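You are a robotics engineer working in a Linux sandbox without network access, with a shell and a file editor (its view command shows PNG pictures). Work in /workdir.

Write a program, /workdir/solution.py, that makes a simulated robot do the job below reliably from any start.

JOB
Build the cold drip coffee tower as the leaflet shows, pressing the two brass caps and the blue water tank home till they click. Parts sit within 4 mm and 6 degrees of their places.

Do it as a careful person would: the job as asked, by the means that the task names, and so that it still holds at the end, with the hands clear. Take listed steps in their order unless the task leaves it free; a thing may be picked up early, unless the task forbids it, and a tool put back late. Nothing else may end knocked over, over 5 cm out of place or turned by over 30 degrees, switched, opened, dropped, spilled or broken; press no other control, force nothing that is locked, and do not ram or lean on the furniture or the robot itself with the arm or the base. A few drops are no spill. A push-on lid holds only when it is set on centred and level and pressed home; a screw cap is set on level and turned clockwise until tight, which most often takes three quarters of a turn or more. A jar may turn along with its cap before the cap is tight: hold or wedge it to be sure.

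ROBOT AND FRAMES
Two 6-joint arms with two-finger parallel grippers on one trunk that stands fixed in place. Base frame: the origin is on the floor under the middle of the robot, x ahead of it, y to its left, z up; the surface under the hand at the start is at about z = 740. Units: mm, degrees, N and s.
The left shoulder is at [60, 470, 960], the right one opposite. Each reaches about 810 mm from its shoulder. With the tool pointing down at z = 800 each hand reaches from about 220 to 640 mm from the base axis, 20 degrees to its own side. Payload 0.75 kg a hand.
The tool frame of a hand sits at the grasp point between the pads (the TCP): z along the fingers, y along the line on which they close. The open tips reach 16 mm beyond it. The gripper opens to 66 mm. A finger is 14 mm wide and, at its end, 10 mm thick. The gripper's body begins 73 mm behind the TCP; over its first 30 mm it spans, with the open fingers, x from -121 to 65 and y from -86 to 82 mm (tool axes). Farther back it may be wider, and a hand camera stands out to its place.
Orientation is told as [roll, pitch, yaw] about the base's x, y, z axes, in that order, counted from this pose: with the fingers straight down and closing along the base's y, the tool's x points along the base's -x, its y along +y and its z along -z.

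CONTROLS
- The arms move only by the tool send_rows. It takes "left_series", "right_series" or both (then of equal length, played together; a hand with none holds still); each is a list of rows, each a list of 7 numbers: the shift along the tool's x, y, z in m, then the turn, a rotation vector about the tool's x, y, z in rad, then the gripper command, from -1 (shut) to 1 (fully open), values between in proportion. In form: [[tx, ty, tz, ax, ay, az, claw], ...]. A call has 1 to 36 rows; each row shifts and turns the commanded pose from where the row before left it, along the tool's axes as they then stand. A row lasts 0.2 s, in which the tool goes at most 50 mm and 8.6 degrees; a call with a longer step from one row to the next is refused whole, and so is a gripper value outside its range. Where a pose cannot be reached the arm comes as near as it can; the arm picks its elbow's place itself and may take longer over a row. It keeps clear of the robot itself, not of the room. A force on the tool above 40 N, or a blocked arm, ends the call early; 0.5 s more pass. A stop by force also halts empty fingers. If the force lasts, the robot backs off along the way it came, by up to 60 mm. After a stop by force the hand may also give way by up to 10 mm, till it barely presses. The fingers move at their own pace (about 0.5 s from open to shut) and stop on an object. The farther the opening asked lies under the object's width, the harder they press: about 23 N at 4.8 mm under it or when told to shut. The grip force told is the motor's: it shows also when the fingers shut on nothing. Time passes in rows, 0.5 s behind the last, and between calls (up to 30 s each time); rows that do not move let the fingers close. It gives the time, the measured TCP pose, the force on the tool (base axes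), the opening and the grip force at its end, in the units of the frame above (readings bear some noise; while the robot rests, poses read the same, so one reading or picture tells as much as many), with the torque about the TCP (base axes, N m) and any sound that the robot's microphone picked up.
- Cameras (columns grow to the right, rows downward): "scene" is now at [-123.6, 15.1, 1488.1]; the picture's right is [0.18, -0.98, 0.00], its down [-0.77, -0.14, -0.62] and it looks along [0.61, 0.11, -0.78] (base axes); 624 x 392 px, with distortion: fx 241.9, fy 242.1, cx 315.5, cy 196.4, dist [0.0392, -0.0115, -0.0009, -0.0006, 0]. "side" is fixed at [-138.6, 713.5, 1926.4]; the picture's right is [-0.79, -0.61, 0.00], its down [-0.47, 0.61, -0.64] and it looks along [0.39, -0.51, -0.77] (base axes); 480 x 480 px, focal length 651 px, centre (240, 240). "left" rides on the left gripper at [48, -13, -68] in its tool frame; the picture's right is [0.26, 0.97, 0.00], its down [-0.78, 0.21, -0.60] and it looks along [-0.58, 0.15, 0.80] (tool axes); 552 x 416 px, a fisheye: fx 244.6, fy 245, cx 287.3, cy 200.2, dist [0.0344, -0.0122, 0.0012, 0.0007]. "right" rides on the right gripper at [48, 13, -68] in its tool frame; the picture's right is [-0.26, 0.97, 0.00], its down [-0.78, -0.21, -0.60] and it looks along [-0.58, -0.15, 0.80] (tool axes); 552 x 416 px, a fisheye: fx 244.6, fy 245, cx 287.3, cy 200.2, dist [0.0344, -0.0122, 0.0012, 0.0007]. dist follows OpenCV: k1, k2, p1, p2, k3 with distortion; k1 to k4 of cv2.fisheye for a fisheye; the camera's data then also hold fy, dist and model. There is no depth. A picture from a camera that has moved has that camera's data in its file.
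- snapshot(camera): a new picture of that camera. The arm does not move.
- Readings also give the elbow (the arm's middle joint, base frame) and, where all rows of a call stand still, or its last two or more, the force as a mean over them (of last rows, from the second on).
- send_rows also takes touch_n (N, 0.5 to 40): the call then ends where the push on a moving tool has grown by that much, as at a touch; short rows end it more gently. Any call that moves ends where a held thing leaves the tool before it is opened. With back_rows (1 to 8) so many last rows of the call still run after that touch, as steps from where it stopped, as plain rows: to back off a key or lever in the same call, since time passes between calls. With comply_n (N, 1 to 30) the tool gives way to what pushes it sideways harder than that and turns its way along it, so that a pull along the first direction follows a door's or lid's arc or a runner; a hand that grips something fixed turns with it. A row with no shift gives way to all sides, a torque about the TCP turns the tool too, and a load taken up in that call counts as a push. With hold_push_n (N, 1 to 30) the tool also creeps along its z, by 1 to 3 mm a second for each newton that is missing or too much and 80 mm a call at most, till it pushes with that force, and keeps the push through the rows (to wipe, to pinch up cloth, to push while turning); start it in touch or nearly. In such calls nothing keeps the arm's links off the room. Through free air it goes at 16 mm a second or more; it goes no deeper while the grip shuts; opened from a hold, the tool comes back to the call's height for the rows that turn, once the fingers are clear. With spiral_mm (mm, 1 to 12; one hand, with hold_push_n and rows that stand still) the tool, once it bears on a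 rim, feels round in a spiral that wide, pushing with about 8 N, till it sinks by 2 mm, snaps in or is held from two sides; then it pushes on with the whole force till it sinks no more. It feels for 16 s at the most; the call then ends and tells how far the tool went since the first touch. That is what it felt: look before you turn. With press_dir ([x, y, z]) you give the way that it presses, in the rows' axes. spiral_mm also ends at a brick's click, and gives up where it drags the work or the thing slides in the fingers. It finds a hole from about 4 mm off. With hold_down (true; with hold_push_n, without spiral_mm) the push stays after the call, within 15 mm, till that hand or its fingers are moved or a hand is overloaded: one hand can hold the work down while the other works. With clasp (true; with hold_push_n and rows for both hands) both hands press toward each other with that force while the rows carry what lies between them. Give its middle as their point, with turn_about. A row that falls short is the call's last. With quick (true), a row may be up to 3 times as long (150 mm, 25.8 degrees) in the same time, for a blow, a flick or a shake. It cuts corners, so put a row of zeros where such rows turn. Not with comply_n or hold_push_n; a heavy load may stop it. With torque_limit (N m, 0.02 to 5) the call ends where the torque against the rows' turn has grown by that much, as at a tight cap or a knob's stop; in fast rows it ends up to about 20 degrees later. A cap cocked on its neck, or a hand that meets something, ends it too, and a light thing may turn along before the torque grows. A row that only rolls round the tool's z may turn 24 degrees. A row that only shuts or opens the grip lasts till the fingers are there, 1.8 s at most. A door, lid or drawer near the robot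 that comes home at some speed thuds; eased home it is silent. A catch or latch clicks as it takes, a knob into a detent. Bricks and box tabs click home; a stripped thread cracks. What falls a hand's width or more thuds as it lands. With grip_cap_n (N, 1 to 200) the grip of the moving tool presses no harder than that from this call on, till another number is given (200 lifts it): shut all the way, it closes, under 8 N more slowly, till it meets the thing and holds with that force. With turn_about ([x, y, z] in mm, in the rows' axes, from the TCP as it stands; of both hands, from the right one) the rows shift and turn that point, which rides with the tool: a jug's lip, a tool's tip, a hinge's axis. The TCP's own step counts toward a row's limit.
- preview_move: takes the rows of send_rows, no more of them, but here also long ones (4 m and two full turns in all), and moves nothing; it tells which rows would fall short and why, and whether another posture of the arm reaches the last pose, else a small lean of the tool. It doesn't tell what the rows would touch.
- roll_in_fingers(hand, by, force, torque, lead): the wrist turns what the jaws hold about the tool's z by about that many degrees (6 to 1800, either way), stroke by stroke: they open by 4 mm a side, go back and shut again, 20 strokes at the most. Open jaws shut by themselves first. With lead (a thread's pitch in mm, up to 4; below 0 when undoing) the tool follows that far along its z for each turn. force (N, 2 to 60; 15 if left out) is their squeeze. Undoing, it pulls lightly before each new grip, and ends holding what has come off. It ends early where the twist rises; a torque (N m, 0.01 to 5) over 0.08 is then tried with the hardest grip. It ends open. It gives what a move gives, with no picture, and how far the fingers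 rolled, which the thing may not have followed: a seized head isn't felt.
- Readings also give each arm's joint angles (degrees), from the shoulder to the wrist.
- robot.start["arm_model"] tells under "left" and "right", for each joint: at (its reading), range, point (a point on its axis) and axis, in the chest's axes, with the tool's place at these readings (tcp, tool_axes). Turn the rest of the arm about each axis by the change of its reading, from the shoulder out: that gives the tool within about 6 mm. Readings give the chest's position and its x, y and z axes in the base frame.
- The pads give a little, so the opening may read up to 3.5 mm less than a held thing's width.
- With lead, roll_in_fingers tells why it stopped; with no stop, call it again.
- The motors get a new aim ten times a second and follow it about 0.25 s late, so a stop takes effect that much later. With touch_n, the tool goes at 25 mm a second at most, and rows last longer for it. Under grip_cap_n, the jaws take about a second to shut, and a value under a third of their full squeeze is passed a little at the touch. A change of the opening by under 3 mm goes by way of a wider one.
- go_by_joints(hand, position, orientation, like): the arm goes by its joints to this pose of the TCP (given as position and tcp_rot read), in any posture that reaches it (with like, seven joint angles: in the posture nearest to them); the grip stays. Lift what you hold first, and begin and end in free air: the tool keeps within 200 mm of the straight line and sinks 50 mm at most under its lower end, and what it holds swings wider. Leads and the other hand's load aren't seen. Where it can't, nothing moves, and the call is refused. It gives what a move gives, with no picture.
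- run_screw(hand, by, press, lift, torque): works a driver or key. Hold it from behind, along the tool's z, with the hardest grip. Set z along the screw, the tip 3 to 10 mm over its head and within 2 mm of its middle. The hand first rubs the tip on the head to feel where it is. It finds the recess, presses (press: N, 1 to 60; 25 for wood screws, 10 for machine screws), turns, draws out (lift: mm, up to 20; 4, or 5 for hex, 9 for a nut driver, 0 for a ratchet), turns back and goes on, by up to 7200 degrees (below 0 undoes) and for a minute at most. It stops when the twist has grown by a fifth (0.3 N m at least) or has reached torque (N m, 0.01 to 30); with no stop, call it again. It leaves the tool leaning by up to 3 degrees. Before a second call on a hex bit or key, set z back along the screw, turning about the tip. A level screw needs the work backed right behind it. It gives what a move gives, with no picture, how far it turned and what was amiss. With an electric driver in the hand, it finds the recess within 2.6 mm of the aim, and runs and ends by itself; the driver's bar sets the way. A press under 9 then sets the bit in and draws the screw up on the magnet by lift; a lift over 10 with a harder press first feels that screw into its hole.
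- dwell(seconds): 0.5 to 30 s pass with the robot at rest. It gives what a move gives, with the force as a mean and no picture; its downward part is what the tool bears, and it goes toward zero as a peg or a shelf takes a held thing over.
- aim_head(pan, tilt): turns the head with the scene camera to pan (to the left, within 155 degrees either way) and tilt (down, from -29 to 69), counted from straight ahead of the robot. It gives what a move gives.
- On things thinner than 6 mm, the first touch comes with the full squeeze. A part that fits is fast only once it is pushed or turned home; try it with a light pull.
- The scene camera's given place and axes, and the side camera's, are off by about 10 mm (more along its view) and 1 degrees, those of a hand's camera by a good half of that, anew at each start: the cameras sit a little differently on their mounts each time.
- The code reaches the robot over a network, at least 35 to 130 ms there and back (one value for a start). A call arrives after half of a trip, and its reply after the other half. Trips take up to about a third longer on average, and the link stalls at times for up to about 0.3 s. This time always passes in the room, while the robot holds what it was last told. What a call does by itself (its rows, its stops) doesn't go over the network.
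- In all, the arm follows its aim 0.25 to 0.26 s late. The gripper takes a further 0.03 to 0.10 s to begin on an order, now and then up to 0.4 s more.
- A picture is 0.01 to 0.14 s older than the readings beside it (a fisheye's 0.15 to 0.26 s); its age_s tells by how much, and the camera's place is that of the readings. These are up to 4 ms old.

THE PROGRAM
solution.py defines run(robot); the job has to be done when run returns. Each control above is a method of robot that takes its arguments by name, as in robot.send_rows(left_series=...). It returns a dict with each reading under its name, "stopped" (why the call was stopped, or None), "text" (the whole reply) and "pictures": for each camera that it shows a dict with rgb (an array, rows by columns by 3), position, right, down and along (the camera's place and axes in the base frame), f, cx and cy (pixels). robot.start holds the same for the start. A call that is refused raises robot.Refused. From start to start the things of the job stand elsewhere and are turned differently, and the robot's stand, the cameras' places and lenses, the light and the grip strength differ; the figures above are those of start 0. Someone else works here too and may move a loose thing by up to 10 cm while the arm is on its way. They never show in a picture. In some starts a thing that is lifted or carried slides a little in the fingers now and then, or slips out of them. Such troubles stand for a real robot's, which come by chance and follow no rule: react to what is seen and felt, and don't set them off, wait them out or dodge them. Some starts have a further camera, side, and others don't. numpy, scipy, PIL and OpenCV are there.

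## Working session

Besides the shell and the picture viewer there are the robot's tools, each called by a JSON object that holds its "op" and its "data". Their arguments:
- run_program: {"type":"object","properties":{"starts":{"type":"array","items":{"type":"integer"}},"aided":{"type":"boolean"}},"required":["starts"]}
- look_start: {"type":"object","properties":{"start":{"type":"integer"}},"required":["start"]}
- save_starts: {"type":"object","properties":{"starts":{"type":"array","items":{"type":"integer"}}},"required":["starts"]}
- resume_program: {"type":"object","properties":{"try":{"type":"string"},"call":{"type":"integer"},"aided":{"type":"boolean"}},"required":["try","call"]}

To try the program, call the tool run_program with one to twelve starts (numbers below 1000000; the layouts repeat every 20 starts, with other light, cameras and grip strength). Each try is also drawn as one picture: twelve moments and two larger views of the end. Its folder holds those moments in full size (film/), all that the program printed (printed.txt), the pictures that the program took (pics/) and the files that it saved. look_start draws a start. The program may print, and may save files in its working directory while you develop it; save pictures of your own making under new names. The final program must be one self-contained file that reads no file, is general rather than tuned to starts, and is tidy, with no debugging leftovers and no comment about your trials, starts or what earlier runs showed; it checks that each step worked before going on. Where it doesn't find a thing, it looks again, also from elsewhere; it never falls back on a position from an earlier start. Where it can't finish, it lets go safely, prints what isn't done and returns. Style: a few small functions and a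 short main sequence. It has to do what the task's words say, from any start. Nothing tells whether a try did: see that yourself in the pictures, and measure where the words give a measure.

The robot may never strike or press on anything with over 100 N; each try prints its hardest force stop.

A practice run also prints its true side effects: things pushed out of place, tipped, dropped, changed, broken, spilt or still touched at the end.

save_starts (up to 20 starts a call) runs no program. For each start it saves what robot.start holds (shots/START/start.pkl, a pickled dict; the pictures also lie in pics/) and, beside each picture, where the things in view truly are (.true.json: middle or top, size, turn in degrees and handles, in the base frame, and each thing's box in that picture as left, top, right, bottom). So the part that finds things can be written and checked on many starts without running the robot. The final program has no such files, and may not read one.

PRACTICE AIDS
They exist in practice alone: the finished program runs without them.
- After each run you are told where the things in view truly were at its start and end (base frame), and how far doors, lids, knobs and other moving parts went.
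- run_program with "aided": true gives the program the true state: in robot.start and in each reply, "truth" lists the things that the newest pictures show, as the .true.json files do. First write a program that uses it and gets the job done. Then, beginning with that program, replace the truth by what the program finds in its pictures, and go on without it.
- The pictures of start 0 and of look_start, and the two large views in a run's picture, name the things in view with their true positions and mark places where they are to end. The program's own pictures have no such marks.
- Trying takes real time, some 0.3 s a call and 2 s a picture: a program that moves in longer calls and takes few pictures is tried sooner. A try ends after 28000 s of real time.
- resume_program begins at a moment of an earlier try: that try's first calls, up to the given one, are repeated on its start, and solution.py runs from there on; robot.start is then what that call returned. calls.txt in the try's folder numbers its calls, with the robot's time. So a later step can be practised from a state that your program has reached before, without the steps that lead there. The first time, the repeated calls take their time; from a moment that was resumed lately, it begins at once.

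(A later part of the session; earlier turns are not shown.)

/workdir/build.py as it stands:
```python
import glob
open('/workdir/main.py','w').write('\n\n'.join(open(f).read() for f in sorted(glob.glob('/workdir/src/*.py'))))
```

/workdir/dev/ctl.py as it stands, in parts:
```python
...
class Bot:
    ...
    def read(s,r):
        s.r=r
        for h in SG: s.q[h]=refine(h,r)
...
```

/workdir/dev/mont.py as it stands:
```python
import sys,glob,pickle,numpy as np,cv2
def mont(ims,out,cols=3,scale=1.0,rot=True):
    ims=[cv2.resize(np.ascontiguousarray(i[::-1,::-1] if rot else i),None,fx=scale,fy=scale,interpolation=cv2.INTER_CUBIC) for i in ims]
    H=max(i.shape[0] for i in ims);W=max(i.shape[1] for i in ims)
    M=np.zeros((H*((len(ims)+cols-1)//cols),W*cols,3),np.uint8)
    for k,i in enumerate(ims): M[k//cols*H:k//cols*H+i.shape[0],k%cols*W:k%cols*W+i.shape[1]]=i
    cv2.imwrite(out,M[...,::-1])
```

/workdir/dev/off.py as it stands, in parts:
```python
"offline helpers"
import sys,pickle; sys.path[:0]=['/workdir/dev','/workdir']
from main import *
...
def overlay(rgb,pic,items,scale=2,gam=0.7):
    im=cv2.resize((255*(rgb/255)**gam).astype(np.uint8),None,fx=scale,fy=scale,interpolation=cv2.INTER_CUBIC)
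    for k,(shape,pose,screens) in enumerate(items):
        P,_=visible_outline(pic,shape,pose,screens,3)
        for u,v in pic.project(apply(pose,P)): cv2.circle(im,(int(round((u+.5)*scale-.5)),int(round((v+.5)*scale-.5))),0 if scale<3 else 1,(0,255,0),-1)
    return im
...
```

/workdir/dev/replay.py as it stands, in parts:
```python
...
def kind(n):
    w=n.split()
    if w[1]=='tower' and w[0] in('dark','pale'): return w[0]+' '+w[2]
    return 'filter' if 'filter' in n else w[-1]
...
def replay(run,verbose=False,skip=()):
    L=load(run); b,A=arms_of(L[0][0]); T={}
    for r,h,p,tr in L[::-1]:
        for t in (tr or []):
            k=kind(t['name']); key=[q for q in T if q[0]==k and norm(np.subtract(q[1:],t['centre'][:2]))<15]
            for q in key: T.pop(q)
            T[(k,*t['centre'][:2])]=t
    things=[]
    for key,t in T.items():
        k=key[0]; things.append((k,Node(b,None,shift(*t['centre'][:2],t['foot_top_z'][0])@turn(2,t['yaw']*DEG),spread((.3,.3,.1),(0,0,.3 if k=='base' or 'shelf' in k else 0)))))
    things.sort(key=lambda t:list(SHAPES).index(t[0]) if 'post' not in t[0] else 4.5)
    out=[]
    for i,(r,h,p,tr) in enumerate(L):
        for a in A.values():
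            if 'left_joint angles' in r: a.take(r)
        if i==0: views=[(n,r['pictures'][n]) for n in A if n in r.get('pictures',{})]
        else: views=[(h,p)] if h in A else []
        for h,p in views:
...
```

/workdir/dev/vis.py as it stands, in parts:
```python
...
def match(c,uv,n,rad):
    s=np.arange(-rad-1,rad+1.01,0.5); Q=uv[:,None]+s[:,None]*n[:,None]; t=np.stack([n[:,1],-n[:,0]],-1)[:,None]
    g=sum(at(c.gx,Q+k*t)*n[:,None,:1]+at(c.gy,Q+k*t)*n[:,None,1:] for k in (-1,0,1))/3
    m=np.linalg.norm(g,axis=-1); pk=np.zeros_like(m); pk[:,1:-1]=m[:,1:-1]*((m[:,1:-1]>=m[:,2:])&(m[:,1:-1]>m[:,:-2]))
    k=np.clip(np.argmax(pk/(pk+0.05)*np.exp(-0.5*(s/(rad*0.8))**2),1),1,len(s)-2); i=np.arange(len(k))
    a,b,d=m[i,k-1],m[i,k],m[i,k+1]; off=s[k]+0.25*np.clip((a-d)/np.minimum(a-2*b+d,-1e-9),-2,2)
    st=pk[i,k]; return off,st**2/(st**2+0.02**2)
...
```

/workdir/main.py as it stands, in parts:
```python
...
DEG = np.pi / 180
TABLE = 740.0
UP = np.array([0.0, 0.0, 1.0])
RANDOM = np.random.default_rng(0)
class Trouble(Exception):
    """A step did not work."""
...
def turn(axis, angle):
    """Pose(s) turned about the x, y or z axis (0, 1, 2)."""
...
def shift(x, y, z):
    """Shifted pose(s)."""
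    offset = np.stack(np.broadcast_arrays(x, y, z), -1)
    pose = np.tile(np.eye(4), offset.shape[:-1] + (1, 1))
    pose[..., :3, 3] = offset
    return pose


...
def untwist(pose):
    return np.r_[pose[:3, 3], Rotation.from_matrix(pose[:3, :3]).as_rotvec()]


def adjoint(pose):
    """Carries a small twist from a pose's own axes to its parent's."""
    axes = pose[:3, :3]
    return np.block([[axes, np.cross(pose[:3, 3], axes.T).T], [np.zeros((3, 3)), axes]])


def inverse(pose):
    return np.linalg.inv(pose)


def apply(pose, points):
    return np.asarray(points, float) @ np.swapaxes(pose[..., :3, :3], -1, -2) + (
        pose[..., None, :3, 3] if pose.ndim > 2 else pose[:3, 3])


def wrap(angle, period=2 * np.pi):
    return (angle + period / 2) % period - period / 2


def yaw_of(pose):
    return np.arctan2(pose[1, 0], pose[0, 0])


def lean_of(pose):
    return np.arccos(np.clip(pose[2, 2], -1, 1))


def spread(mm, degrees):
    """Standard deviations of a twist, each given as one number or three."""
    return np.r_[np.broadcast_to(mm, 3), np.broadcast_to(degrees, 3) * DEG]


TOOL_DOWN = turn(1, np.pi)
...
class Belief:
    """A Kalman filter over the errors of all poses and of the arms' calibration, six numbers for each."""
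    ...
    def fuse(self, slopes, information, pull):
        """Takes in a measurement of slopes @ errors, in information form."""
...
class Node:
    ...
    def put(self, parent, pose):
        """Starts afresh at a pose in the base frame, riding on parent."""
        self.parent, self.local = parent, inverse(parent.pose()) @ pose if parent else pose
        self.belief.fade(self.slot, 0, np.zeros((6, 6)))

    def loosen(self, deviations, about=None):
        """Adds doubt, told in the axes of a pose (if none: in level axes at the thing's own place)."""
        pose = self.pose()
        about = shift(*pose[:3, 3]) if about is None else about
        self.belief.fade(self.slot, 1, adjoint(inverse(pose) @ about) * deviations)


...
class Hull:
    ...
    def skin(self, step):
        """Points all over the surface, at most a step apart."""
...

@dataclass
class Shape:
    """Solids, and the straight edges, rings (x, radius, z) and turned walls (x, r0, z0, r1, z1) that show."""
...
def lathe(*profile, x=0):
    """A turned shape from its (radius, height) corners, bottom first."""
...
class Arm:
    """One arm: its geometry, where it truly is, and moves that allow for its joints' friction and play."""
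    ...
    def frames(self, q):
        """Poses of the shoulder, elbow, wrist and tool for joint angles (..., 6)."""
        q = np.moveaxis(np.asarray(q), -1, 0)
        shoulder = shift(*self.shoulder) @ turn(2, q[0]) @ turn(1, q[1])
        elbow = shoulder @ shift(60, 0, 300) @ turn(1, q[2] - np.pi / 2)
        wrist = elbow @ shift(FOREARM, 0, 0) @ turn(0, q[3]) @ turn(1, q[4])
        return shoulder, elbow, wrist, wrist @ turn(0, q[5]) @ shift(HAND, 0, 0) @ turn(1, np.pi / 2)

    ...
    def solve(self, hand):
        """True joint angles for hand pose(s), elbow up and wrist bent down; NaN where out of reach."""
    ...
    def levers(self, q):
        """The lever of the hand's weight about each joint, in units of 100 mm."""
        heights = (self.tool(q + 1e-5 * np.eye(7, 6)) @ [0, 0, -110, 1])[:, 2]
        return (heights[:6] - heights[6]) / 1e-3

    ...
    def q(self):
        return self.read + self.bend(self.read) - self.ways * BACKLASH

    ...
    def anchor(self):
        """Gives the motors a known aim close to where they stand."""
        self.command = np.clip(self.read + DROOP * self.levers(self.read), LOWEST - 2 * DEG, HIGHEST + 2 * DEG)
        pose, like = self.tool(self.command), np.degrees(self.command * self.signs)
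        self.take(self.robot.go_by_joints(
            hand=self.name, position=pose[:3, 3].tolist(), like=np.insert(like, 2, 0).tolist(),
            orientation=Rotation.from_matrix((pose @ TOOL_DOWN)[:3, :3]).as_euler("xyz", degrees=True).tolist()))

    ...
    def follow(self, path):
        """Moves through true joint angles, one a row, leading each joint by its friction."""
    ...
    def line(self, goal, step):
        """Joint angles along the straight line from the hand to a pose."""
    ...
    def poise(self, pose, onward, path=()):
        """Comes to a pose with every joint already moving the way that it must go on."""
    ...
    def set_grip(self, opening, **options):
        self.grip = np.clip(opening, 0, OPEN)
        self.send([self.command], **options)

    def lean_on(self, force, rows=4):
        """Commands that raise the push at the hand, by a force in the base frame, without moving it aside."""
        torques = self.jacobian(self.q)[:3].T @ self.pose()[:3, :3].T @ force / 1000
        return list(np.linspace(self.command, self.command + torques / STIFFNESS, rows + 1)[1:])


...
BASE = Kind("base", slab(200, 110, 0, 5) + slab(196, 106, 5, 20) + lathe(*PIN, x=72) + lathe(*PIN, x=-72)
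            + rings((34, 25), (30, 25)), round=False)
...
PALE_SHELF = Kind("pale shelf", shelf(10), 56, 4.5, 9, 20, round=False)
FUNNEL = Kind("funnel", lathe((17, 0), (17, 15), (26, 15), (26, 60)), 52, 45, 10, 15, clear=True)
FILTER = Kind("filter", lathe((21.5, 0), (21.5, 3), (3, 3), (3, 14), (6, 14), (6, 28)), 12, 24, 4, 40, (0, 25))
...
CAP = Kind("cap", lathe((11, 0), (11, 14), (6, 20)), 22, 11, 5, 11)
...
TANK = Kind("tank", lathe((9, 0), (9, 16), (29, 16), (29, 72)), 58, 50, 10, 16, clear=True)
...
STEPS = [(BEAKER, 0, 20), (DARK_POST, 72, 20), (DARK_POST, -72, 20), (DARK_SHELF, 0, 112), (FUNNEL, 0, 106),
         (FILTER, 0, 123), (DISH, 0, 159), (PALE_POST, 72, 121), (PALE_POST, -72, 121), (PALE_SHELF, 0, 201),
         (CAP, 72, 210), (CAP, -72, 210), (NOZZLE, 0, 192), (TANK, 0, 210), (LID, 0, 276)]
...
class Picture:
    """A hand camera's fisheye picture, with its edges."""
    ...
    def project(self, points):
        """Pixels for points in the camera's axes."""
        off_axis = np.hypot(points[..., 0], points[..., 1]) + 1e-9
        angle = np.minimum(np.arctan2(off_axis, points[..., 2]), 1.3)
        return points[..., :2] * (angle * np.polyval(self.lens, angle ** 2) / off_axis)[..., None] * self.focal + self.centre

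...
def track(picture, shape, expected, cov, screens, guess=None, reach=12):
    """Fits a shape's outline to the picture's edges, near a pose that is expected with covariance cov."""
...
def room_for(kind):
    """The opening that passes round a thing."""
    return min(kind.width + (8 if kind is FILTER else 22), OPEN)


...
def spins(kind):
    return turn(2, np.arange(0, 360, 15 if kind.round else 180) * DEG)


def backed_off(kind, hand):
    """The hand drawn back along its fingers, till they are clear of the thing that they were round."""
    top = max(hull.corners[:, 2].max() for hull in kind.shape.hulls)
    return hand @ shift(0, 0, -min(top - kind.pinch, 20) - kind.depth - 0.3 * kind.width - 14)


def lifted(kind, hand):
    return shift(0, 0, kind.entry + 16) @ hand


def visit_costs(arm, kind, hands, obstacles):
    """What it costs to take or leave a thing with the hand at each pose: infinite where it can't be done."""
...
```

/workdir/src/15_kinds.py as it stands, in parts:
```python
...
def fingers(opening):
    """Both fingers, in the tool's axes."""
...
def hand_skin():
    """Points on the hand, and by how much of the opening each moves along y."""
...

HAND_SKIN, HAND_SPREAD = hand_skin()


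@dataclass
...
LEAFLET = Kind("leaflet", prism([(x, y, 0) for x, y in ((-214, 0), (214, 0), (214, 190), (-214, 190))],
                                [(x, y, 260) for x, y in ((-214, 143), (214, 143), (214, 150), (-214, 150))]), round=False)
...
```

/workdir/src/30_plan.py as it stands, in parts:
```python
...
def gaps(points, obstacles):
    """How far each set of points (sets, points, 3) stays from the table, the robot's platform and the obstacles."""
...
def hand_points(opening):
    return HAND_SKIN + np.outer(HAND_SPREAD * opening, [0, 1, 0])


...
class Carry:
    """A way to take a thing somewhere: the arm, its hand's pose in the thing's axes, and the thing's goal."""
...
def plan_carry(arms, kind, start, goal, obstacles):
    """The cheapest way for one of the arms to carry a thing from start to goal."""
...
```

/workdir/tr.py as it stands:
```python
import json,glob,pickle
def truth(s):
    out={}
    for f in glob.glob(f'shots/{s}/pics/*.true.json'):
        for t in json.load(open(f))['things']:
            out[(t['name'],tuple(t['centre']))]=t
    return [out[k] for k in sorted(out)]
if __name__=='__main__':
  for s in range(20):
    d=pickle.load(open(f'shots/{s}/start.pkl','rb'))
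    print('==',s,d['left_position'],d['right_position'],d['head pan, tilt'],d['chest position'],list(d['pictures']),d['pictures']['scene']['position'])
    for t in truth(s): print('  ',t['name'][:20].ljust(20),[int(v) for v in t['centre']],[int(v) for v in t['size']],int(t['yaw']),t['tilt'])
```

```bash
cd /workdir; cat >> src/30_plan.py <<'EOF'


def plan_relay(arms, kind, start, goal, obstacles):
    """The first of two carries that take a thing to its goal by way of a free spot on the table."""
    spots = np.array(list(product(range(290, 600, 15), range(-300, 301, 15), [TABLE + 15])), float)
    ring = [(r * np.cos(a), r * np.sin(a), 0) for r in (15, 35, 55) for a in np.arange(12) * np.pi / 6]
    free = np.array([gaps((spots[:, None] + ring) + [0, 0, 100], [(shape, shift(0, 0, 100) @ pose) for shape, pose in obstacles])])[0]
    far = np.max([norm(spots[:, :2] - arm.shoulder[:2], axis=1) for arm in arms], 0)
    merit, best = np.where(free > 0, np.minimum(free, 25) * 3 - far, -np.inf), Carry(np.inf)
    for _ in range(5):
        spot = spots[merit.argmax()]
        if not np.isfinite(merit.max()):
            break
        merit[norm(spots - spot, axis=1) < 70] = -np.inf
        pose = shift(spot[0], spot[1], TABLE)
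        first = plan_carry(arms, kind, start, pose, obstacles)
        first.cost += plan_carry(arms, kind, pose, goal, obstacles).cost if first.arm else 0
        best = min(best, first, key=lambda carry: carry.cost)
    return best


def body_points(arm, path, load):
    """Points on the hand, its load and the forearm, for each set of joint angles."""
    _, elbow, _, tool = arm.frames(path)
    return np.float32(np.concatenate([apply(tool, np.vstack([hand_points(arm.grip), load])), apply(elbow, FOREARM_SKIN)], 1))


def paced(arm, stops, step):
    """Joint angles through the stops, so that the hand goes about a step at a time, and gently at the ends."""
    fine = np.vstack([np.linspace(a, b, 20) for a, b in zip(stops, stops[1:])])
    lengths = np.maximum(norm(np.diff(arm.tool(fine)[:, :3, 3], axis=0), axis=1), 280 * np.abs(np.diff(fine, axis=0)).max(1))
    along = np.r_[0, np.cumsum(lengths)]
    share = np.linspace(0, 1, int(1.3 * along[-1] / step) + 3)[1:]
    share -= 0.45 * np.sin(2 * np.pi * share) / (2 * np.pi)
    return np.array([np.interp(share * along[-1], along, angles) for angles in fine.T]).T


def plan_route(arm, goal, load, obstacles):
    """Joint angles that bring the hand and its load to a pose, well clear of everything."""
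    ends = np.array([arm.hand.pose(), goal])
    first, last = arm.q, arm.solve(goal)
    if np.isnan(last).any():
        raise Trouble("the place is out of reach")
    least = min(gaps(body_points(arm, np.array([first, last]), load), obstacles).min() - 3, 10)
    best = (np.inf, None)
    for attempt in range(200):
        inward = (arm.shoulder - ends[:, :3, 3]) * [1, 1, 0]
        moves = (RANDOM.uniform(0, 1, (2, 1)) * UP + RANDOM.uniform(-0.1, 0.7, (2, 1)) * inward / norm(inward, axis=1, keepdims=True)
                 + RANDOM.normal(0, 0.1, (2, 3))) * min(30 * attempt, 250)
        stops = np.array([first, *arm.solve(shift(*moves.T) @ ends), last]) if attempt else np.array([first, last])
        stops = stops[~np.isnan(stops).any(1)]
        path = paced(arm, stops, 20)
        gap = gaps(body_points(arm, path, load), obstacles)
        crowding = np.sum((np.maximum(35 - gap, 0) / 10) ** 2)
        if gap.min() > least and len(path) / 3 + crowding < best[0]:
            best = (len(path) / 3 + crowding, stops)
        if best[1] is not None and (attempt > 25 or gap.min() > 35):
            return paced(arm, best[1], 32)
    raise Trouble("there is no clear way")
EOF
python3 - <<'EOF'
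s=open('/workdir/src/15_kinds.py').read()
s=s.replace("HAND_SKIN, HAND_SPREAD = hand_skin()\n","HAND_SKIN, HAND_SPREAD = hand_skin()\nFOREARM_SKIN = apply(turn(1, np.pi / 2), lathe((38, 100), (38, 330)).hulls[0].skin(28))\n")
open('/workdir/src/15_kinds.py','w').write(s)
EOF
cat > src/40_bench.py <<'EOF'
# ---------------------------------------------------------------- the robot and what it knows

class Thing(Node):
    def __init__(self, belief, kind, pose):
        super().__init__(belief, None, pose)
        self.kind, self.placed = kind, False


class Bench:
    def __init__(self, robot):
        self.robot, self.belief, self.things = robot, Belief(), []
        self.arms = [Arm(robot, name, self.belief) for name in ("left", "right")]
        for arm in self.arms:
            self.measure(arm, Picture(robot.start["pictures"][arm.name]), arm.hand, fingers(arm.opening), [], 20)
            arm.anchor()

    def obstacles(self, *without):
        return [(thing.kind.shape, thing.pose()) for thing in self.things if thing not in without]

    def measure(self, arm, picture, node, shape, screens, reach):
        """Looks for a shape where it is expected, and corrects the belief if it is there."""
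        pose = node.pose()
        slopes = adjoint(inverse(pose)) @ (node.slopes() - arm.camera.slopes())
        fit = track(picture, shape, inverse(arm.camera.pose()) @ pose, slopes @ self.belief.cov @ slopes.T, screens, reach=reach)
        if fit.support > 0.35 and fit.count > 20:
            self.belief.fuse(slopes, fit.information, fit.pull)
        return fit

    def screens(self, arm, thing):
        """What may hide a thing from the arm's camera."""
        back = inverse(arm.camera.pose())
        return [(fingers(arm.opening), back @ arm.hand.pose())] + [
            (other.kind.shape, back @ other.pose()) for other in self.things if other is not thing and not other.kind.clear]

    def look(self, arm, reach=15):
        """Takes a picture and measures all things near the camera. Returns the fit of each."""
        picture, fits = Picture(self.robot.snapshot(camera=arm.name)["pictures"][arm.name]), {}
        for thing in self.things:
            to = (inverse(arm.camera.pose()) @ thing.pose())[:3, 3]
            if norm(to) < 450 and to[2] > 0 and thing.kind is not LEAFLET:
                fits[thing] = self.measure(arm, picture, thing, thing.kind.shape, self.screens(arm, thing), reach)
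        return fits

    def travel(self, arm, pose, onward=None):
        held = [thing for thing in self.things if thing.parent is arm.hand]
        load = np.vstack([np.zeros((0, 3))] + [apply(t.local, hull.skin(10)) for t in held for hull in t.kind.shape.hulls])
        path = plan_route(arm, pose, load, self.obstacles(*held))
        if onward is None:
            arm.follow(path)
        else:
            arm.poise(pose, onward, path[:-1])

    def park(self, arm):
        self.travel(arm, shift(*arm.shoulder) @ shift(260, 0, 90) @ TOOL_DOWN)
EOF
python3 build.py; python3 - <<'EOF'
import pickle,numpy as np
L=pickle.load(open('/workdir/runs/010_start29/log.pkl','rb'))
for a,b in list(zip(L,L[1:]))[:60]:
    if b.get('call')=='snapshot' or b.get('cam'):
        print(b['r']['text'][:300]); print({k:v for k,v in b['r']['pictures'][b['kw']['camera']].items() if k!='rgb'}); break
EOF
```

```text
taken
{'position': array([ 308.6, -321.1,  836.5]), 'right': array([-0.2645,  0.9498,  0.167 ]), 'down': array([ 0.3031, -0.0826,  0.9494]), 'along': array([ 0.9155,  0.3017, -0.2661]), 'f': 244.6, 'cx': 287.3, 'cy': 200.2, 'fy': 245.0, 'dist': array([ 0.0344, -0.0122,  0.0012,  0.0007]), 'model': 'fisheye', 'age_s': 0.169}
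```

```bash
cd /workdir; cat > src/50_job.py <<'EOF'
# ---------------------------------------------------------------- taking and leaving things

def miss_of(arm, pose):
    """How far the hand is from a pose: mm across the fingers, mm along them, degrees."""
    miss = untwist(inverse(arm.hand.pose()) @ pose)
    return norm(miss[:2]), abs(miss[2]), norm(miss[3:]) / DEG


def take(bench, thing, carry):
    arm, kind = carry.arm, thing.kind
    arm.grip = room_for(kind)
    grasp = thing.pose() @ carry.grip
    bench.travel(arm, backed_off(kind, grasp), grasp)
    for _ in range(4):
        thing.loosen(spread((1.5, 1.5, 0.2), (0.1, 0.1, 0 if kind.round else 0.5)))
        bench.look(arm)
        grasp = thing.pose() @ carry.grip
        across, _, degrees = miss_of(arm, backed_off(kind, grasp))
        if across < 1.0 and degrees < 1.5:
            break
        arm.poise(backed_off(kind, grasp), grasp)
    arm.follow(arm.line(grasp, 6))
    bench.look(arm)
    arm.set_grip(0)
    thing.put(arm.hand, arm.hand.pose() @ inverse(carry.grip))
    thing.loosen(spread((1.5, 0.7, 1.5), (1.5, 4, 1.5)), arm.hand.pose() @ shift(2, 0, 16 - kind.depth))
    arm.follow(arm.line(lifted(kind, arm.hand.pose()), 6))
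    bench.look(arm)


def leave(bench, thing, site, obstacles):
    """Sets the held thing down at a site: a function that gives the pose as now believed."""
    arm, kind = next(arm for arm in bench.arms if thing.parent is arm.hand), thing.kind
    costs = visit_costs(arm, kind, site() @ spins(kind) @ inverse(thing.local), obstacles)
    if not np.isfinite(costs.min()):
        raise Trouble("the hand has no room there")
    spin = spins(kind)[costs.argmin()]

    def hand(height):
        return shift(0, 0, height) @ site() @ spin @ inverse(thing.local)

    bench.travel(arm, hand(kind.entry + 16), hand(0))
    for _ in range(5):
        thing.loosen(spread((0.5, 0.2, 0.5), (0.3, 1, 0.3)), arm.hand.pose() @ shift(2, 0, 16 - kind.depth))
        bench.look(arm)
        off = inverse(site() @ spin) @ thing.pose()
        if norm(off[:2, 3]) < 0.8 and lean_of(off) < 1 * DEG and (kind.round or abs(yaw_of(off)) < 0.4 * DEG):
            break
        arm.poise(hand(kind.entry + 16), hand(0))
    arm.follow(arm.line(hand(kind.entry + 3), 4))
    bench.look(arm)
    arm.follow(arm.line(hand(-1), 4))
    thing.loosen(spread(1, 1), arm.hand.pose() @ shift(2, 0, 16 - kind.depth))
    bench.look(arm)
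    if kind in (CAP, TANK) and site()[2, 3] > TABLE + 50:
        before = arm.command
        for _ in range(4):
            arm.send(arm.lean_on(-6 * UP))
        bench.look(arm)
        arm.send([before])
    arm.set_grip(room_for(kind))
    thing.put(None, thing.pose())
    thing.loosen(spread((1, 1, 2), (1.5, 1.5, 0)))
    arm.follow(arm.line(backed_off(kind, arm.hand.pose()), 6))
    bench.look(arm)


def fit_part(bench, kind, along, height):
    base = next(thing for thing in bench.things if thing.kind is BASE)
    loose = [thing for thing in bench.things if thing.kind is kind and not thing.placed]

    def site():
        return base.pose() @ shift(along, 0, height)

    def around(thing):
        return bench.obstacles(thing, *[other for other in bench.things if kind is FILTER and other.kind is FUNNEL])

    while True:
        carry, thing = min(((plan_carry(bench.arms, kind, thing.pose(), site(), around(thing)), thing) for thing in loose),
                           key=lambda pair: pair[0].cost)
        direct = carry.cost < 12
        if not direct:
            carry = plan_relay(bench.arms, kind, thing.pose(), site(), around(thing))
        if not carry.arm:
            raise Trouble("no arm can carry it")
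        for arm in bench.arms:
            if arm is not carry.arm and abs(arm.hand.pose()[1, 3]) < 400:
                bench.park(arm)
        take(bench, thing, carry)
        leave(bench, thing, site if direct else lambda: carry.goal, around(thing))
        if direct:
            thing.placed = True
            return
        loose = [thing]
EOF
sed -i 's/^@dataclass\nclass Kind/XX/' src/15_kinds.py; python3 - <<'EOF'
s=open('/workdir/src/15_kinds.py').read()
s=s.replace("@dataclass\nclass Kind","@dataclass(eq=False)\nclass Kind")
open('/workdir/src/15_kinds.py','w').write(s)
EOF
python3 build.py
cat > dev/aid.py <<'EOF'
"dev harness: logs looks and moves, bootstraps from truth"
import sys,pickle,time,re,traceback; sys.path[:0]=['/workdir/dev','/workdir']
import main
from main import *
np.set_printoptions(precision=1,suppress=True,linewidth=220)
KINDS={k.name:k for k in [BASE]+[s[0] for s in STEPS]}
def kname(n):
    w=n.split()
    if w[1]=='tower' and w[0] in('dark','pale'): return w[0]+' '+w[2]
    return 'filter' if 'filter' in n else w[-1]
def top(k): return max(h.corners[:,2].max() for h in k.shape.hulls)
class Rec:
    def __init__(s,robot): s.robot=robot; s.start=s.last=robot.start; s.Refused=robot.Refused; s.n=0; s.looks=[]; s.moves=[]; s.t0=time.time(); s.truth=robot.start.get('truth',[]); s.focus=None
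    def __getattr__(s,n):
        f=getattr(s.robot,n)
        def g(**kw):
            r=f(**kw); s.n+=1; s.last=r
            if n=='snapshot': s.pic=r['pictures'][kw['camera']]; s.truth=r.get('truth',[])
            if r.get('stopped'): print('  STOPPED',s.n,n,r['stopped'][:150])
            for l in r['text'].split('\n'):
                if not re.match(r'(t:|left_|right_|chest|head pan|taken|(left|right) joints allow)',l): print('  TEXT',s.n,l[:200])
            return r
        return g
    def save(s):
        print('calls',s.n,'looks',len(s.looks),'wall',round(time.time()-s.t0),'cpu',round(time.process_time())); pickle.dump(dict(looks=s.looks,moves=s.moves),open('log.pkl','wb'))
def true_of(rec,th):
    c=apply(th.pose(),[0,0,top(th.kind)/2]); T=[t for t in rec.truth if KINDS.get(kname(t['name'])) is th.kind]
    return min(T,key=lambda t:norm(t['centre']-c)) if T else None
def true_pose(t):
    k=KINDS[kname(t['name'])]
    return shift(*t['centre'][:2],t['foot_top_z'][0])@turn(2,t['yaw']*DEG)
def adopt(b,rec):
    for t in rec.truth:
        k=KINDS.get(kname(t['name']))
        if k is None or any(o.kind is k and norm(apply(o.pose(),[0,0,top(k)/2])-t['centre'])<35 for o in b.things): continue
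        if sum(o.kind is k for o in b.things)>=(2 if 'post' in k.name or k is CAP else 1): continue
        th=Thing(b.belief,k,true_pose(t)); th.loosen(spread((.4,.4,.1),(0,0,0 if k.round else .3))); b.things.append(th)
    b.things.sort(key=lambda t:(t.kind.round,t.kind.clear))
_look=Bench.look
def look(b,arm,*a,**k):
    rec=b.robot; before=arm.camera.pose(); fits=_look(b,arm,*a,**k); d=untwist(inverse(before)@arm.camera.pose())
    fr=sys._getframe(1); th=fr.f_locals.get('thing'); s=f'L{len(rec.looks)} c{rec.n} {fr.f_code.co_name} {arm.name[0]} jump {norm(d[:3]):.1f}/{norm(d[3:])/DEG:.1f}'
    if th is not None and th in fits:
        s+=f' | {th.kind.name} {fits[th].support:.2f}/{fits[th].count}'; t=true_of(rec,th)
        if t: s+=f" est-true {apply(th.pose(),[0,0,top(th.kind)/2])-t['centre']} lean {lean_of(th.pose())/DEG:.1f}/{t['tilt']} foot {t['foot_top_z'][0]-740:.0f}"
        if 'site' in fr.f_locals: o=inverse(fr.f_locals['site']())@th.pose(); s+=f' off {o[:3,3]}'+('' if th.kind.round else f' yaw {wrap(yaw_of(o),np.pi)/DEG:.2f}')
        elif 'carry' in fr.f_locals: u=untwist(inverse(arm.hand.pose())@th.pose()@fr.f_locals['carry'].grip); s+=f' rel {u[:3]} {u[3:]/DEG}'
        s+=f' op {arm.opening} F {arm.force}'
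    else: s+=' '+' '.join(f'{t.kind.name[0]}{t.kind.name[-3:]}:{f.support:.2f}' for t,f in fits.items() if f.count>20)
    print(s)
    rec.looks.append(dict(h=arm.name,n=rec.n,data=rec.pic,cam=arm.camera.pose(),hand=arm.hand.pose(),opening=arm.opening,truth=rec.truth,fn=fr.f_code.co_name,q=arm.q,
        focus=b.things.index(th) if th in b.things else None,things=[(t.kind.name,t.pose(),fits[t].support if t in fits else None,t.parent is arm.hand,t.placed) for t in b.things]))
    return fits
Bench.look=look
_send=Arm.send
def send(a,commands,**o):
    r0=a.read.copy(); ok=_send(a,commands,**o)
    a.robot.moves.append(dict(h=a.name,n=a.robot.n,fn=sys._getframe(1).f_code.co_name,fn2=sys._getframe(2).f_code.co_name,r0=r0,read=a.read.copy(),cmd=a.command.copy(),ways=a.ways.copy(),trim=a.trim.copy(),force=a.force,hand=a.hand.pose(),opening=a.opening,levers=a.levers(a.read)))
    return ok
Arm.send=send
def boot(robot):
    rec=Rec(robot); b=Bench(rec); adopt(b,rec)
    for arm in b.arms:
        s=1 if arm.name=='left' else -1
        for x,y,z,tilt,az in((330,130,980,-15,-25),(470,80,960,10,-20),(500,330,980,-15,0),(330,400,980,-15,-30)):
            b.travel(arm,shift(x,s*y,z)@turn(2,s*az*DEG)@turn(1,-tilt*DEG)@TOOL_DOWN); b.look(arm,25); adopt(b,rec)
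        b.park(arm); print(arm.name,arm.offset/DEG)
    sh=[t for t in b.things if t.kind is PALE_SHELF][0].pose(); sh=sh if sh[0,1]>0 else sh@turn(2,np.pi)
    b.things.append(Thing(b.belief,LEAFLET,sh@shift(40,85,-14)))
    return rec,b
EOF
cat > solution.py <<'EOF'
import sys; sys.path[:0]=['/workdir/dev','/workdir']
from aid import *
def run(robot):
    rec,b=boot(robot)
    try:
        for step in STEPS:
            print('==',step[0].name,rec.n); fit_part(b,*step)
    except Exception: traceback.print_exc(file=sys.stdout)
    rec.save()
EOF
```

```text
(no output)
```

{"op": "run_program", "data": {"starts": [1], "aided": true}}

```text
start 1: the program ran to its end; ended at 245 s after 132 calls; force stops 0; side effects: none; picture: runs/014_start1/film.png
truly, at the start (base frame, mm): coffee tower base middle [369.0, 48.0, 759.0], turned -89.0 degrees; dark tower post middle [684.0, 285.0, 811.0], turned -115.0 degrees; pale tower post middle [635.0, 179.0, 802.0], turned -115.0 degrees; dark tower post middle [660.0, 232.0, 811.0], turned -115.0 degrees; pale tower post middle [611.0, 127.0, 802.0], turned -115.0 degrees; dark tower shelf middle [472.0, -329.0, 758.0], turned -85.0 degrees; pale tower shelf middle [562.0, -321.0, 758.0], turned -85.0 degrees; small glass beaker middle [395.0, -154.0, 775.0], turned -90.0 degrees; amber coffee funnel middle [586.0, 22.0, 770.0], turned 172.0 degrees; steel filter disc middle [379.0, 245.0, 754.0], turned -4.0 degrees; white drip dish middle [314.0, -152.0, 748.0], turned -92.0 degrees; brass drip nozzle middle [502.0, -97.0, 757.0], turned 140.0 degrees; wooden tank lid middle [482.0, 254.0, 753.0], turned 80.0 degrees; brass post cap middle [530.0, 79.0, 750.0], turned 172.0 degrees; brass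 post cap middle [493.0, -153.0, 750.0], turned 77.0 degrees; blue water tank middle [287.0, -288.0, 776.0], turned -41.0 degrees
truly, at the end (base frame, mm): coffee tower base middle [369.0, 48.0, 759.0], turned -89.0 degrees; dark tower post middle [370.0, -24.0, 819.0], turned -148.0 degrees; pale tower post middle [634.0, 180.0, 802.0], turned -114.0 degrees; dark tower post middle [367.0, 121.0, 820.0], turned -105.0 degrees; pale tower post middle [610.0, 127.0, 802.0], turned -114.0 degrees; dark tower shelf middle [373.0, 51.0, 871.0], turned -86.0 degrees; pale tower shelf middle [562.0, -321.0, 758.0], turned -85.0 degrees; small glass beaker middle [369.0, 49.0, 795.0], turned -73.0 degrees; amber coffee funnel middle [586.0, 22.0, 770.0], turned 172.0 degrees; steel filter disc middle [379.0, 245.0, 754.0], turned -4.0 degrees; white drip dish middle [314.0, -152.0, 748.0], turned -92.0 degrees; brass drip nozzle middle [502.0, -97.0, 757.0], turned 140.0 degrees; wooden tank lid middle [482.0, 254.0, 753.0], turned 80.0 degrees; brass post cap middle [530.0, 79.0, 750.0], turned 172.0 degrees; brass post cap middle [493.0, -153.0, 750.0], turned 77.0 degrees; blue water tank middle [287.0, -288.0, 776.0], turned -41.0 degrees
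 [ 1.2 -0.6  3.6]
L45 c107 take r jump 0.3/0.1 | dark shelf 0.87/345 est-true [-0.6 -1.   0.4] lean 0.1/0 foot 14 rel [-1.1  0.  45.2] [ 0.  -0.  -0.1] op 65.9 F [2.1 0.  2.2]
L46 c109 take r jump 0.2/0.1 | dark shelf 0.86/348 est-true [-0.6 -1.   0.5] lean 0.1/0 foot 14 rel [-0.4 -0.3 44.1] [-0.1  0.  -0.2] op 65.9 F [1.8 0.1 3.6]
L47 c111 take r jump 2.1/0.1 | dark shelf 0.87/461 est-true [-0.7 -1.2  0.7] lean 0.1/0 foot 14 rel [0.  2.  0.7] [-0.1  0.1  0. ] op 65.9 F [-6.8 -1.5  2.8]
L48 c114 take r jump 1.4/0.2 | dark shelf 0.81/444 est-true [-0.4 -0.  -0.9] lean 0.1/0 foot 57 rel [-0.5 -0.1 -0.2] [0.1 0.2 0. ] op 55.1 F [-0.5 -0.1 -6.5]
L49 c116 leave r jump 4.8/0.6 | dark shelf 0.74/443 est-true [-0.1  1.8  4.4] lean 0.2/0 foot 153 off [-5.3 -4.6 46.5] yaw -0.59 op 55.1 F [-0.1 -0.6  2. ]
L50 c118 leave r jump 2.1/0.3 | dark shelf 0.73/441 est-true [-1.5  3.2  5.4] lean 0.2/0 foot 151 off [-1.7 -2.  45.5] yaw -0.05 op 55.1 F [1.  2.6 3.2]
L51 c120 leave r jump 0.8/0.2 | dark shelf 0.73/443 est-true [-2.4  3.8  6. ] lean 0.1/1 foot 149 off [-0.2  1.  44.1] yaw -0.23 op 55.1 F [1.9 2.  3.4]
L52 c122 leave r jump 0.8/0.1 | dark shelf 0.72/439 est-true [-2.7  4.8  6.8] lean 0.3/1 foot 148 off [-0.2  0.7 43.9] yaw -0.00 op 55.1 F [1.7 1.  2.7]
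L53 c124 leave r jump 0.4/0.1 | dark shelf 0.69/441 est-true [-2.9  3.9  5.5] lean 0.4/0 foot 139 off [-1.3  0.6 33.6] yaw 0.03 op 55.1 F [2.9 3.2 7. ]
L54 c126 leave r jump 0.8/0.1 | dark shelf 0.69/454 est-true [-3.4  5.1  5.8] lean 1.0/1 foot 139 off [-8.5  3.4 33.9] yaw -0.46 op 54.8 F [ 4.1  1.3 22.5]
L55 c129 leave r jump 2.4/0.5 | dark shelf 0.32/343 est-true [ -4.2  -1.2 -13.1] lean 3.5/11 foot 108 off [-1.9  0.2  2. ] yaw -0.12 op 66.0 F [ 8.1 11.3 -1.7]
== funnel 129
L56 c132 take l jump 2.5/0.3 | funnel 0.83/185 est-true [ 2.  -0.   0.2] lean 0.0/0 foot 0 rel [ 0.1 -1.9 56.5] [-0.3  0.  -0.2] op 65.9 F [-12.4  10.4   1.1]
Traceback (most recent call last):
  File "solution.py", line 7, in run
    print('==',step[0].name,rec.n); fit_part(b,*step)
                                    ~~~~~~~~^^^^^^^^^
  File "/workdir/main.py", line 962, in fit_part
    take(bench, thing, carry)
    ~~~~^^^^^^^^^^^^^^^^^^^^^
  File "/workdir/main.py", line 894, in take
    arm.poise(backed_off(kind, grasp), grasp)
    ~~~~~~~~~^^^^^^^^^^^^^^^^^^^^^^^^^^^^^^^^
  File "/workdir/main.py", line 414, in poise
    raise Trouble("the place is out of reach")
main.Trouble: the place is out of reach
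calls 132 looks 57 wall 250 cpu 53
```

```bash
cd /workdir; head -56 runs/014_start1/printed.txt | cut -c1-200
cat > dev/see.py <<'EOF'
"see.py RUN i j k ... : looks with overlay (crop around focus if -c)"
from off import *
from aid import KINDS,top
import glob
def load(run): return pickle.load(open(glob.glob(f'runs/{run}*/log.pkl')[0],'rb'))
def show(v,crop=0,scale=2,over=True):
    pic=Picture(v['data']); back=inverse(v['cam']); T=[(KINDS.get(t[0],None),back@t[1]) for t in v['things']]; T=[t for t in T if t[0]]
    F=(fingers(v['opening']),back@v['hand']); items=[(k.shape,P,[F]+[(q.shape,Q) for q,Q in T if Q is not P and not q.clear]) for k,P in T if P[2,3]>-50 and norm(P[:3,3])<600]
    im=overlay(v['data']['rgb'],pic,items if over else [],scale)
    if crop:
        t=v['things'][v['focus']]; c=pic.project(apply(back@t[1],[0,0,top(KINDS[t[0]])/4])); c=np.clip(c,crop,np.array([552,416])-crop); a=((c-crop)*scale).astype(int); im=im[a[1]:a[1]+int(2*crop*scale),a[0]:a[0]+int(2*crop*scale)]
    return im
if __name__=='__main__':
    a=sys.argv[2:]; o={x[1]:float(x[2:] or 1) for x in a if x[0]=='-'}; L=load(sys.argv[1])['looks']
    mont([show(L[int(i)],int(o.get('c',0)),o.get('s',1.3),'n' not in o) for i in a if i[0]!='-'],'v/a.png',int(o.get('w',2)))
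EOF
python3 dev/see.py 014 22 26 52 54
```

```text
L0 c4 boot l jump 9.8/5.9 base:0.94 post:0.69 fter:0.76 nzle:0.82 ccap:0.77 fnel:0.79
L1 c6 boot l jump 3.9/0.6 base:0.89 dost:0.97 dost:0.97 post:0.74 nzle:0.86 llid:0.84 ccap:0.82 ccap:0.76 bker:0.49 fnel:0.83
L2 c8 boot l jump 3.7/0.2 base:0.94 dost:0.83 dost:0.87 fter:0.82 llid:0.86 ccap:0.85
L3 c10 boot l jump 1.8/0.3 llid:0.84
left [-2.  -1.1  1.1  4.3 -2.   1.6]
L4 c13 boot r jump 8.1/2.5 base:0.90 delf:0.83 dish:0.99 nzle:0.95 ccap:0.66 ccap:0.77 bker:0.70 tank:0.79
L5 c15 boot r jump 2.5/0.2 base:0.91 delf:0.83 pelf:0.90 nzle:0.95 ccap:0.87 ccap:0.84 bker:0.84 fnel:0.85
L6 c17 boot r jump 2.8/0.5 delf:0.84 pelf:0.95 nzle:0.95 ccap:0.78 bker:0.48
L7 c19 boot r jump 3.3/0.5 delf:0.86 pelf:0.91 tank:0.79
right [ 1.1 -0.9  1.3 -1.5 -1.9  0. ]
== beaker 20
L8 c22 take r jump 3.8/0.3 | beaker 0.55/206 est-true [1.3 0.7 0.1] lean 0.0/0 foot 0 rel [ 3.7  0.4 56.1] [ 0.1 -0.5  0.3] op 66.0 F [-5.7 -4.2  1.1]
L9 c24 take r jump 0.3/0.0 | beaker 0.60/201 est-true [1.1 0.4 0.3] lean 0.1/0 foot 0 rel [-0.1 -0.8 58.5] [ 0.  -0.3 -0. ] op 66.0 F [-6.2 -4.2  2.4]
L10 c26 take r jump 0.7/0.2 | beaker 0.62/307 est-true [1.  0.3 0.3] lean 0.2/0 foot 0 rel [ 0.6  1.3 -0.6] [-0.  -0.2  0.3] op 66.0 F [-6.  -4.4  2.9]
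L11 c29 take r jump 0.9/0.3 | beaker 0.62/302 est-true [ 1.2  0.8 -0.4] lean 2.5/0 foot 22 rel [ 2.1  0.3 -1.4] [ 0.5 -2.5 -0.1] op 54.9 F [-0.1 -0.5 -5.2]
L12 c31 leave r jump 3.3/0.5 | beaker 0.72/304 est-true [ 0.  -0.3  1.2] lean 0.5/3 foot 38 off [ 2.8 -0.2 21.4] op 54.9 F [1.8 1.9 3.5]
L13 c33 leave r jump 0.5/0.1 | beaker 0.73/305 est-true [ 0.  -1.2  1.9] lean 0.3/2 foot 39 off [-0.4  1.3 23.2] op 54.9 F [1.6 3.1 2.2]
L14 c35 leave r jump 0.2/0.0 | beaker 0.74/305 est-true [-1.  -0.5  1.6] lean 0.1/2 foot 39 off [-1.  -0.7 22.9] op 54.9 F [1.3 3.  1.9]
L15 c37 leave r jump 0.3/0.1 | beaker 0.73/304 est-true [-0.5 -0.1  2.1] lean 0.4/3 foot 38 off [ 0.7  0.5 22.4] op 54.9 F [-1.4 -1.7  1.6]
L16 c39 leave r jump 0.5/0.1 | beaker 0.73/303 est-true [-0.4 -0.1  2.3] lean 0.1/3 foot 35 off [ 1.6  0.8 19.6] op 54.9 F [-3.5 -7.2  0.1]
L17 c42 leave r jump 0.4/0.1 | beaker 0.75/303 est-true [-0.3 -1.1  2. ] lean 0.2/3 foot 27 off [ 0.6 -0.1 10.4] op 54.9 F [1.2 2.6 3.6]
L18 c44 leave r jump 0.7/0.1 | beaker 0.77/304 est-true [ 3.6 -3.5  1.6] lean 0.1/2 foot 19 off [1.  3.9 3. ] op 54.9 F [ 0.  -0.6  6.4]
L19 c47 leave r jump 2.3/0.5 | beaker 0.82/204 est-true [-0.3 -1.8  1.9] lean 2.6/0 foot 20 off [-1.   0.9  2.3] op 65.9 F [ 7.6 13.1 -2.6]
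== dark post 47
L20 c50 take l jump 4.8/1.1 | dark post 0.85/226 est-true [0.7 0.2 0.5] lean 0.1/0 foot 12 rel [-2.1 -3.4 59.1] [ 0.8  0.2 -0.7] op 42.9 F [-13.4   2.4   0.7]
L21 c52 take l jump 0.4/0.1 | dark post 0.85/241 est-true [1.  0.2 0.5] lean 0.1/0 foot 12 rel [ 0.  -1.3 53.7] [ 0.1  0.3 -0. ] op 42.9 F [-16.    2.9   1.2]
L22 c54 take l jump 0.4/0.1 | dark post 0.84/240 est-true [ 1.3 -0.   0.5] lean 0.2/0 foot 12 rel [ 0.3 -0.2 52.7] [0.  0.1 0.2] op 42.9 F [-16.1   2.6   0.8]
L23 c56 take l jump 0.5/0.1 | dark post 0.81/343 est-true [1.1 0.2 0.8] lean 0.3/0 foot 12 rel [ 1.4 -0.8  0.4] [0.1 0.3 0.1] op 42.9 F [-18.    2.2   1.2]
L24 c59 take l jump 1.1/0.2 | dark post 0.75/316 est-true [ 2.1 -0.  -0.9] lean 2.8/1 foot 41 rel [0.2 0.2 0.7] [ 0.5  1.9 -0.3] op 20.0 F [-0.3 -0.1 -5. ]
L25 c62 leave l jump 7.8/0.7 | dark post 0.75/320 est-true [ 0.9 -2.4  0.6] lean 0.2/2 foot 48 off [ 8.7  1.2 29.5] op 20.0 F [ 1.5 -1.8  2.7]
L26 c64 leave l jump 0.3/0.1 | dark post 0.73/320 est-true [ 1.2 -2.5  0. ] lean 0.3/2 foot 53 off [ 1.2  1.2 34. ] op 20.0 F [ 2.2 -0.2  3.4]
L27 c66 leave l jump 0.2/0.0 | dark post 0.73/322 est-true [ 1.1 -2.5  0.4] lean 0.3/2 foot 54 off [ 0.4 -0.1 35.4] op 20.0 F [ 2.4 -2.4  3.3]
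L28 c68 leave l jump 0.8/0.0 | dark post 0.71/322 est-true [ 0.2 -2.3  0.7] lean 0.4/2 foot 41 off [ 1.2 -1.  22.6] op 20.0 F [ 1.3 -1.7  3.6]
L29 c70 leave l jump 2.8/0.2 | dark post 0.56/294 est-true [ 0.  -2.1 -0.1] lean 0.7/3 foot 20 off [ 0.3 -0.2  0.9] op 20.0 F [-5.7  4.2  5. ]
L30 c73 leave l jump 2.0/0.3 | dark post 0.69/216 est-true [ 0.3 -2.3 -0.3] lean 2.0/0 foot 20 off [-0.1  0.1 -0.2] op 42.9 F [ 7.8 -9.2 -3.3]
== dark post 73
L31 c75 take l jump 3.3/0.4 | dark post 0.86/232 est-true [ 1.2 -0.2  0.4] lean 0.1/0 foot 12 rel [-1.7  0.7 57.9] [ 0.1 -0.  -0.2] op 42.9 F [-14.8   4.1   0.7]
L32 c77 take l jump 0.9/0.2 | dark post 0.86/240 est-true [ 1.8 -0.6  0.4] lean 0.2/0 foot 12 rel [-1.1 -0.8 53.8] [ 0.  -0.2 -0.2] op 42.9 F [-16.1   4.7   0.3]
L33 c79 take l jump 0.7/0.1 | dark post 0.88/242 est-true [ 1.9 -1.1  0.4] lean 0.3/0 foot 12 rel [ 0.9 -0.7 53.1] [ 0.2  0.  -0.2] op 42.9 F [-16.    4.9  -1. ]
L34 c81 take l jump 0.6/0.1 | dark post 0.86/239 est-true [ 2.  -0.9  0.4] lean 0.4/0 foot 12 rel [-1.5  1.1 52.8] [0.  0.1 0. ] op 42.9 F [-12.8   3.9   1.1]
L35 c84 take l jump 1.5/0.2 | dark post 0.81/370 est-true [ 2.  -0.3  0.5] lean 0.4/0 foot 12 rel [-0.3  0.8 -0.1] [-0.1  0.2 -0.2] op 42.9 F [-17.6   5.4   1.7]
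L36 c87 take l jump 1.6/0.2 | dark post 0.71/347 est-true [ 2.4  0.3 -1.7] lean 2.0/1 foot 42 rel [-0.   0.1 -0.4] [ 0.2  1.3 -0.1] op 19.9 F [ 6.4 -1.3 -5.4]
L37 c89 leave l jump 6.5/0.2 | dark post 0.62/348 est-true [ 0.7 -0.4  0.8] lean 0.3/1 foot 45 off [ 5.2 -2.7 26.9] op 19.9 F [ 2.5 -1.   3.6]
L38 c91 leave l jump 0.5/0.1 | dark post 0.63/349 est-true [-0.3 -0.6  0.9] lean 0.1/1 foot 51 off [-0.8 -0.2 32.9] op 19.9 F [ 2.4 -1.   3.7]
L39 c93 leave l jump 0.1/0.1 | dark post 0.64/348 est-true [ 0.1 -0.7  0.6] lean 0.4/0 foot 52 off [-0.1  1.2 33.6] op 19.9 F [ 1.5 -0.6  3. ]
L40 c95 leave l jump 0.2/0.1 | dark post 0.64/349 est-true [0.4 0.1 0.8] lean 0.2/1 foot 53 off [ 0.6  0.4 33.9] op 19.9 F [ 1.7 -1.1  4.7]
L41 c97 leave l jump 0.3/0.1 | dark post 0.62/349 est-true [-0.1 -0.3  0.9] lean 0.1/1 foot 39 off [-0.2 -0.  20. ] op 19.9 F [ 0.8 -0.9  3.2]
L42 c99 leave l jump 0.5/0.3 | dark post 0.64/350 est-true [-0.2 -0.4 -0.2] lean 0.2/0 foot 20 off [-0.2 -0.   0.9] op 19.9 F [0.3 1.6 8.2]
L43 c102 leave l jump 1.4/0.1 | dark post 0.75/213 est-true [ 1.1 -0.8 -1.1] lean 2.3/0 foot 20 off [-1.3 -0.6 -1. ] op 42.7 F [ 6.7 -6.9 -4.9]
== dark shelf 102
L44 c105 take r jump 3.9/1.7 | dark shelf 0.85/367 est-true [-0.5 -0.8  0.4] lean 0.0/0 foot 14 rel [-6.6 -0.9 43.6] [-0.2 -0.8  0.4] op 65.9 F [ 1.2 -0.6  3.6]
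L45 c107 take r jump 0.3/0.1 | dark shelf 0.87/345 est-true [-0.6 -1.   0.4] lean 0.1/0 foot 14 rel [-1.1  0.  45.2] [ 0.  -0.  -0.1] op 65.9 F [2.1 0.  2.2]
L46 c109 take r jump 0.2/0.1 | dark shelf 0.86/348 est-true [-0.6 -1.   0.5] lean 0.1/0 foot 14 rel [-0.4 -0.3 44.1] [-0.1  0.  -0.2] op 65.9 F [1.8 0.1 3.6]
L47 c111 take r jump 2.1/0.1 | dark shelf 0.87/461 est-true [-0.7 -1.2  0.7] lean 0.1/0 foot 14 rel [0.  2.  0.7] [-0.1  0.1  0. ] op 65.9 F [-6.8 -1.5  2.8]
L48 c114 take r jump 1.4/0.2 | dark shelf 0.81/444 est-true [-0.4 -0.  -0.9] lean 0.1/0 foot 57 rel [-0.5 -0.1 -0.2] [0.1 0.2 0. ] op 55.1 F [-0.5 -0.1 -6.5]
L49 c116 leave r jump 4.8/0.6 | dark shelf 0.74/443 est-true [-0.1  1.8  4.4] lean 0.2/0 foot 153 off [-5.3 -4.6 46.5] yaw -0.59 op 55.1 F [-0.1 -0.6  2. ]
```

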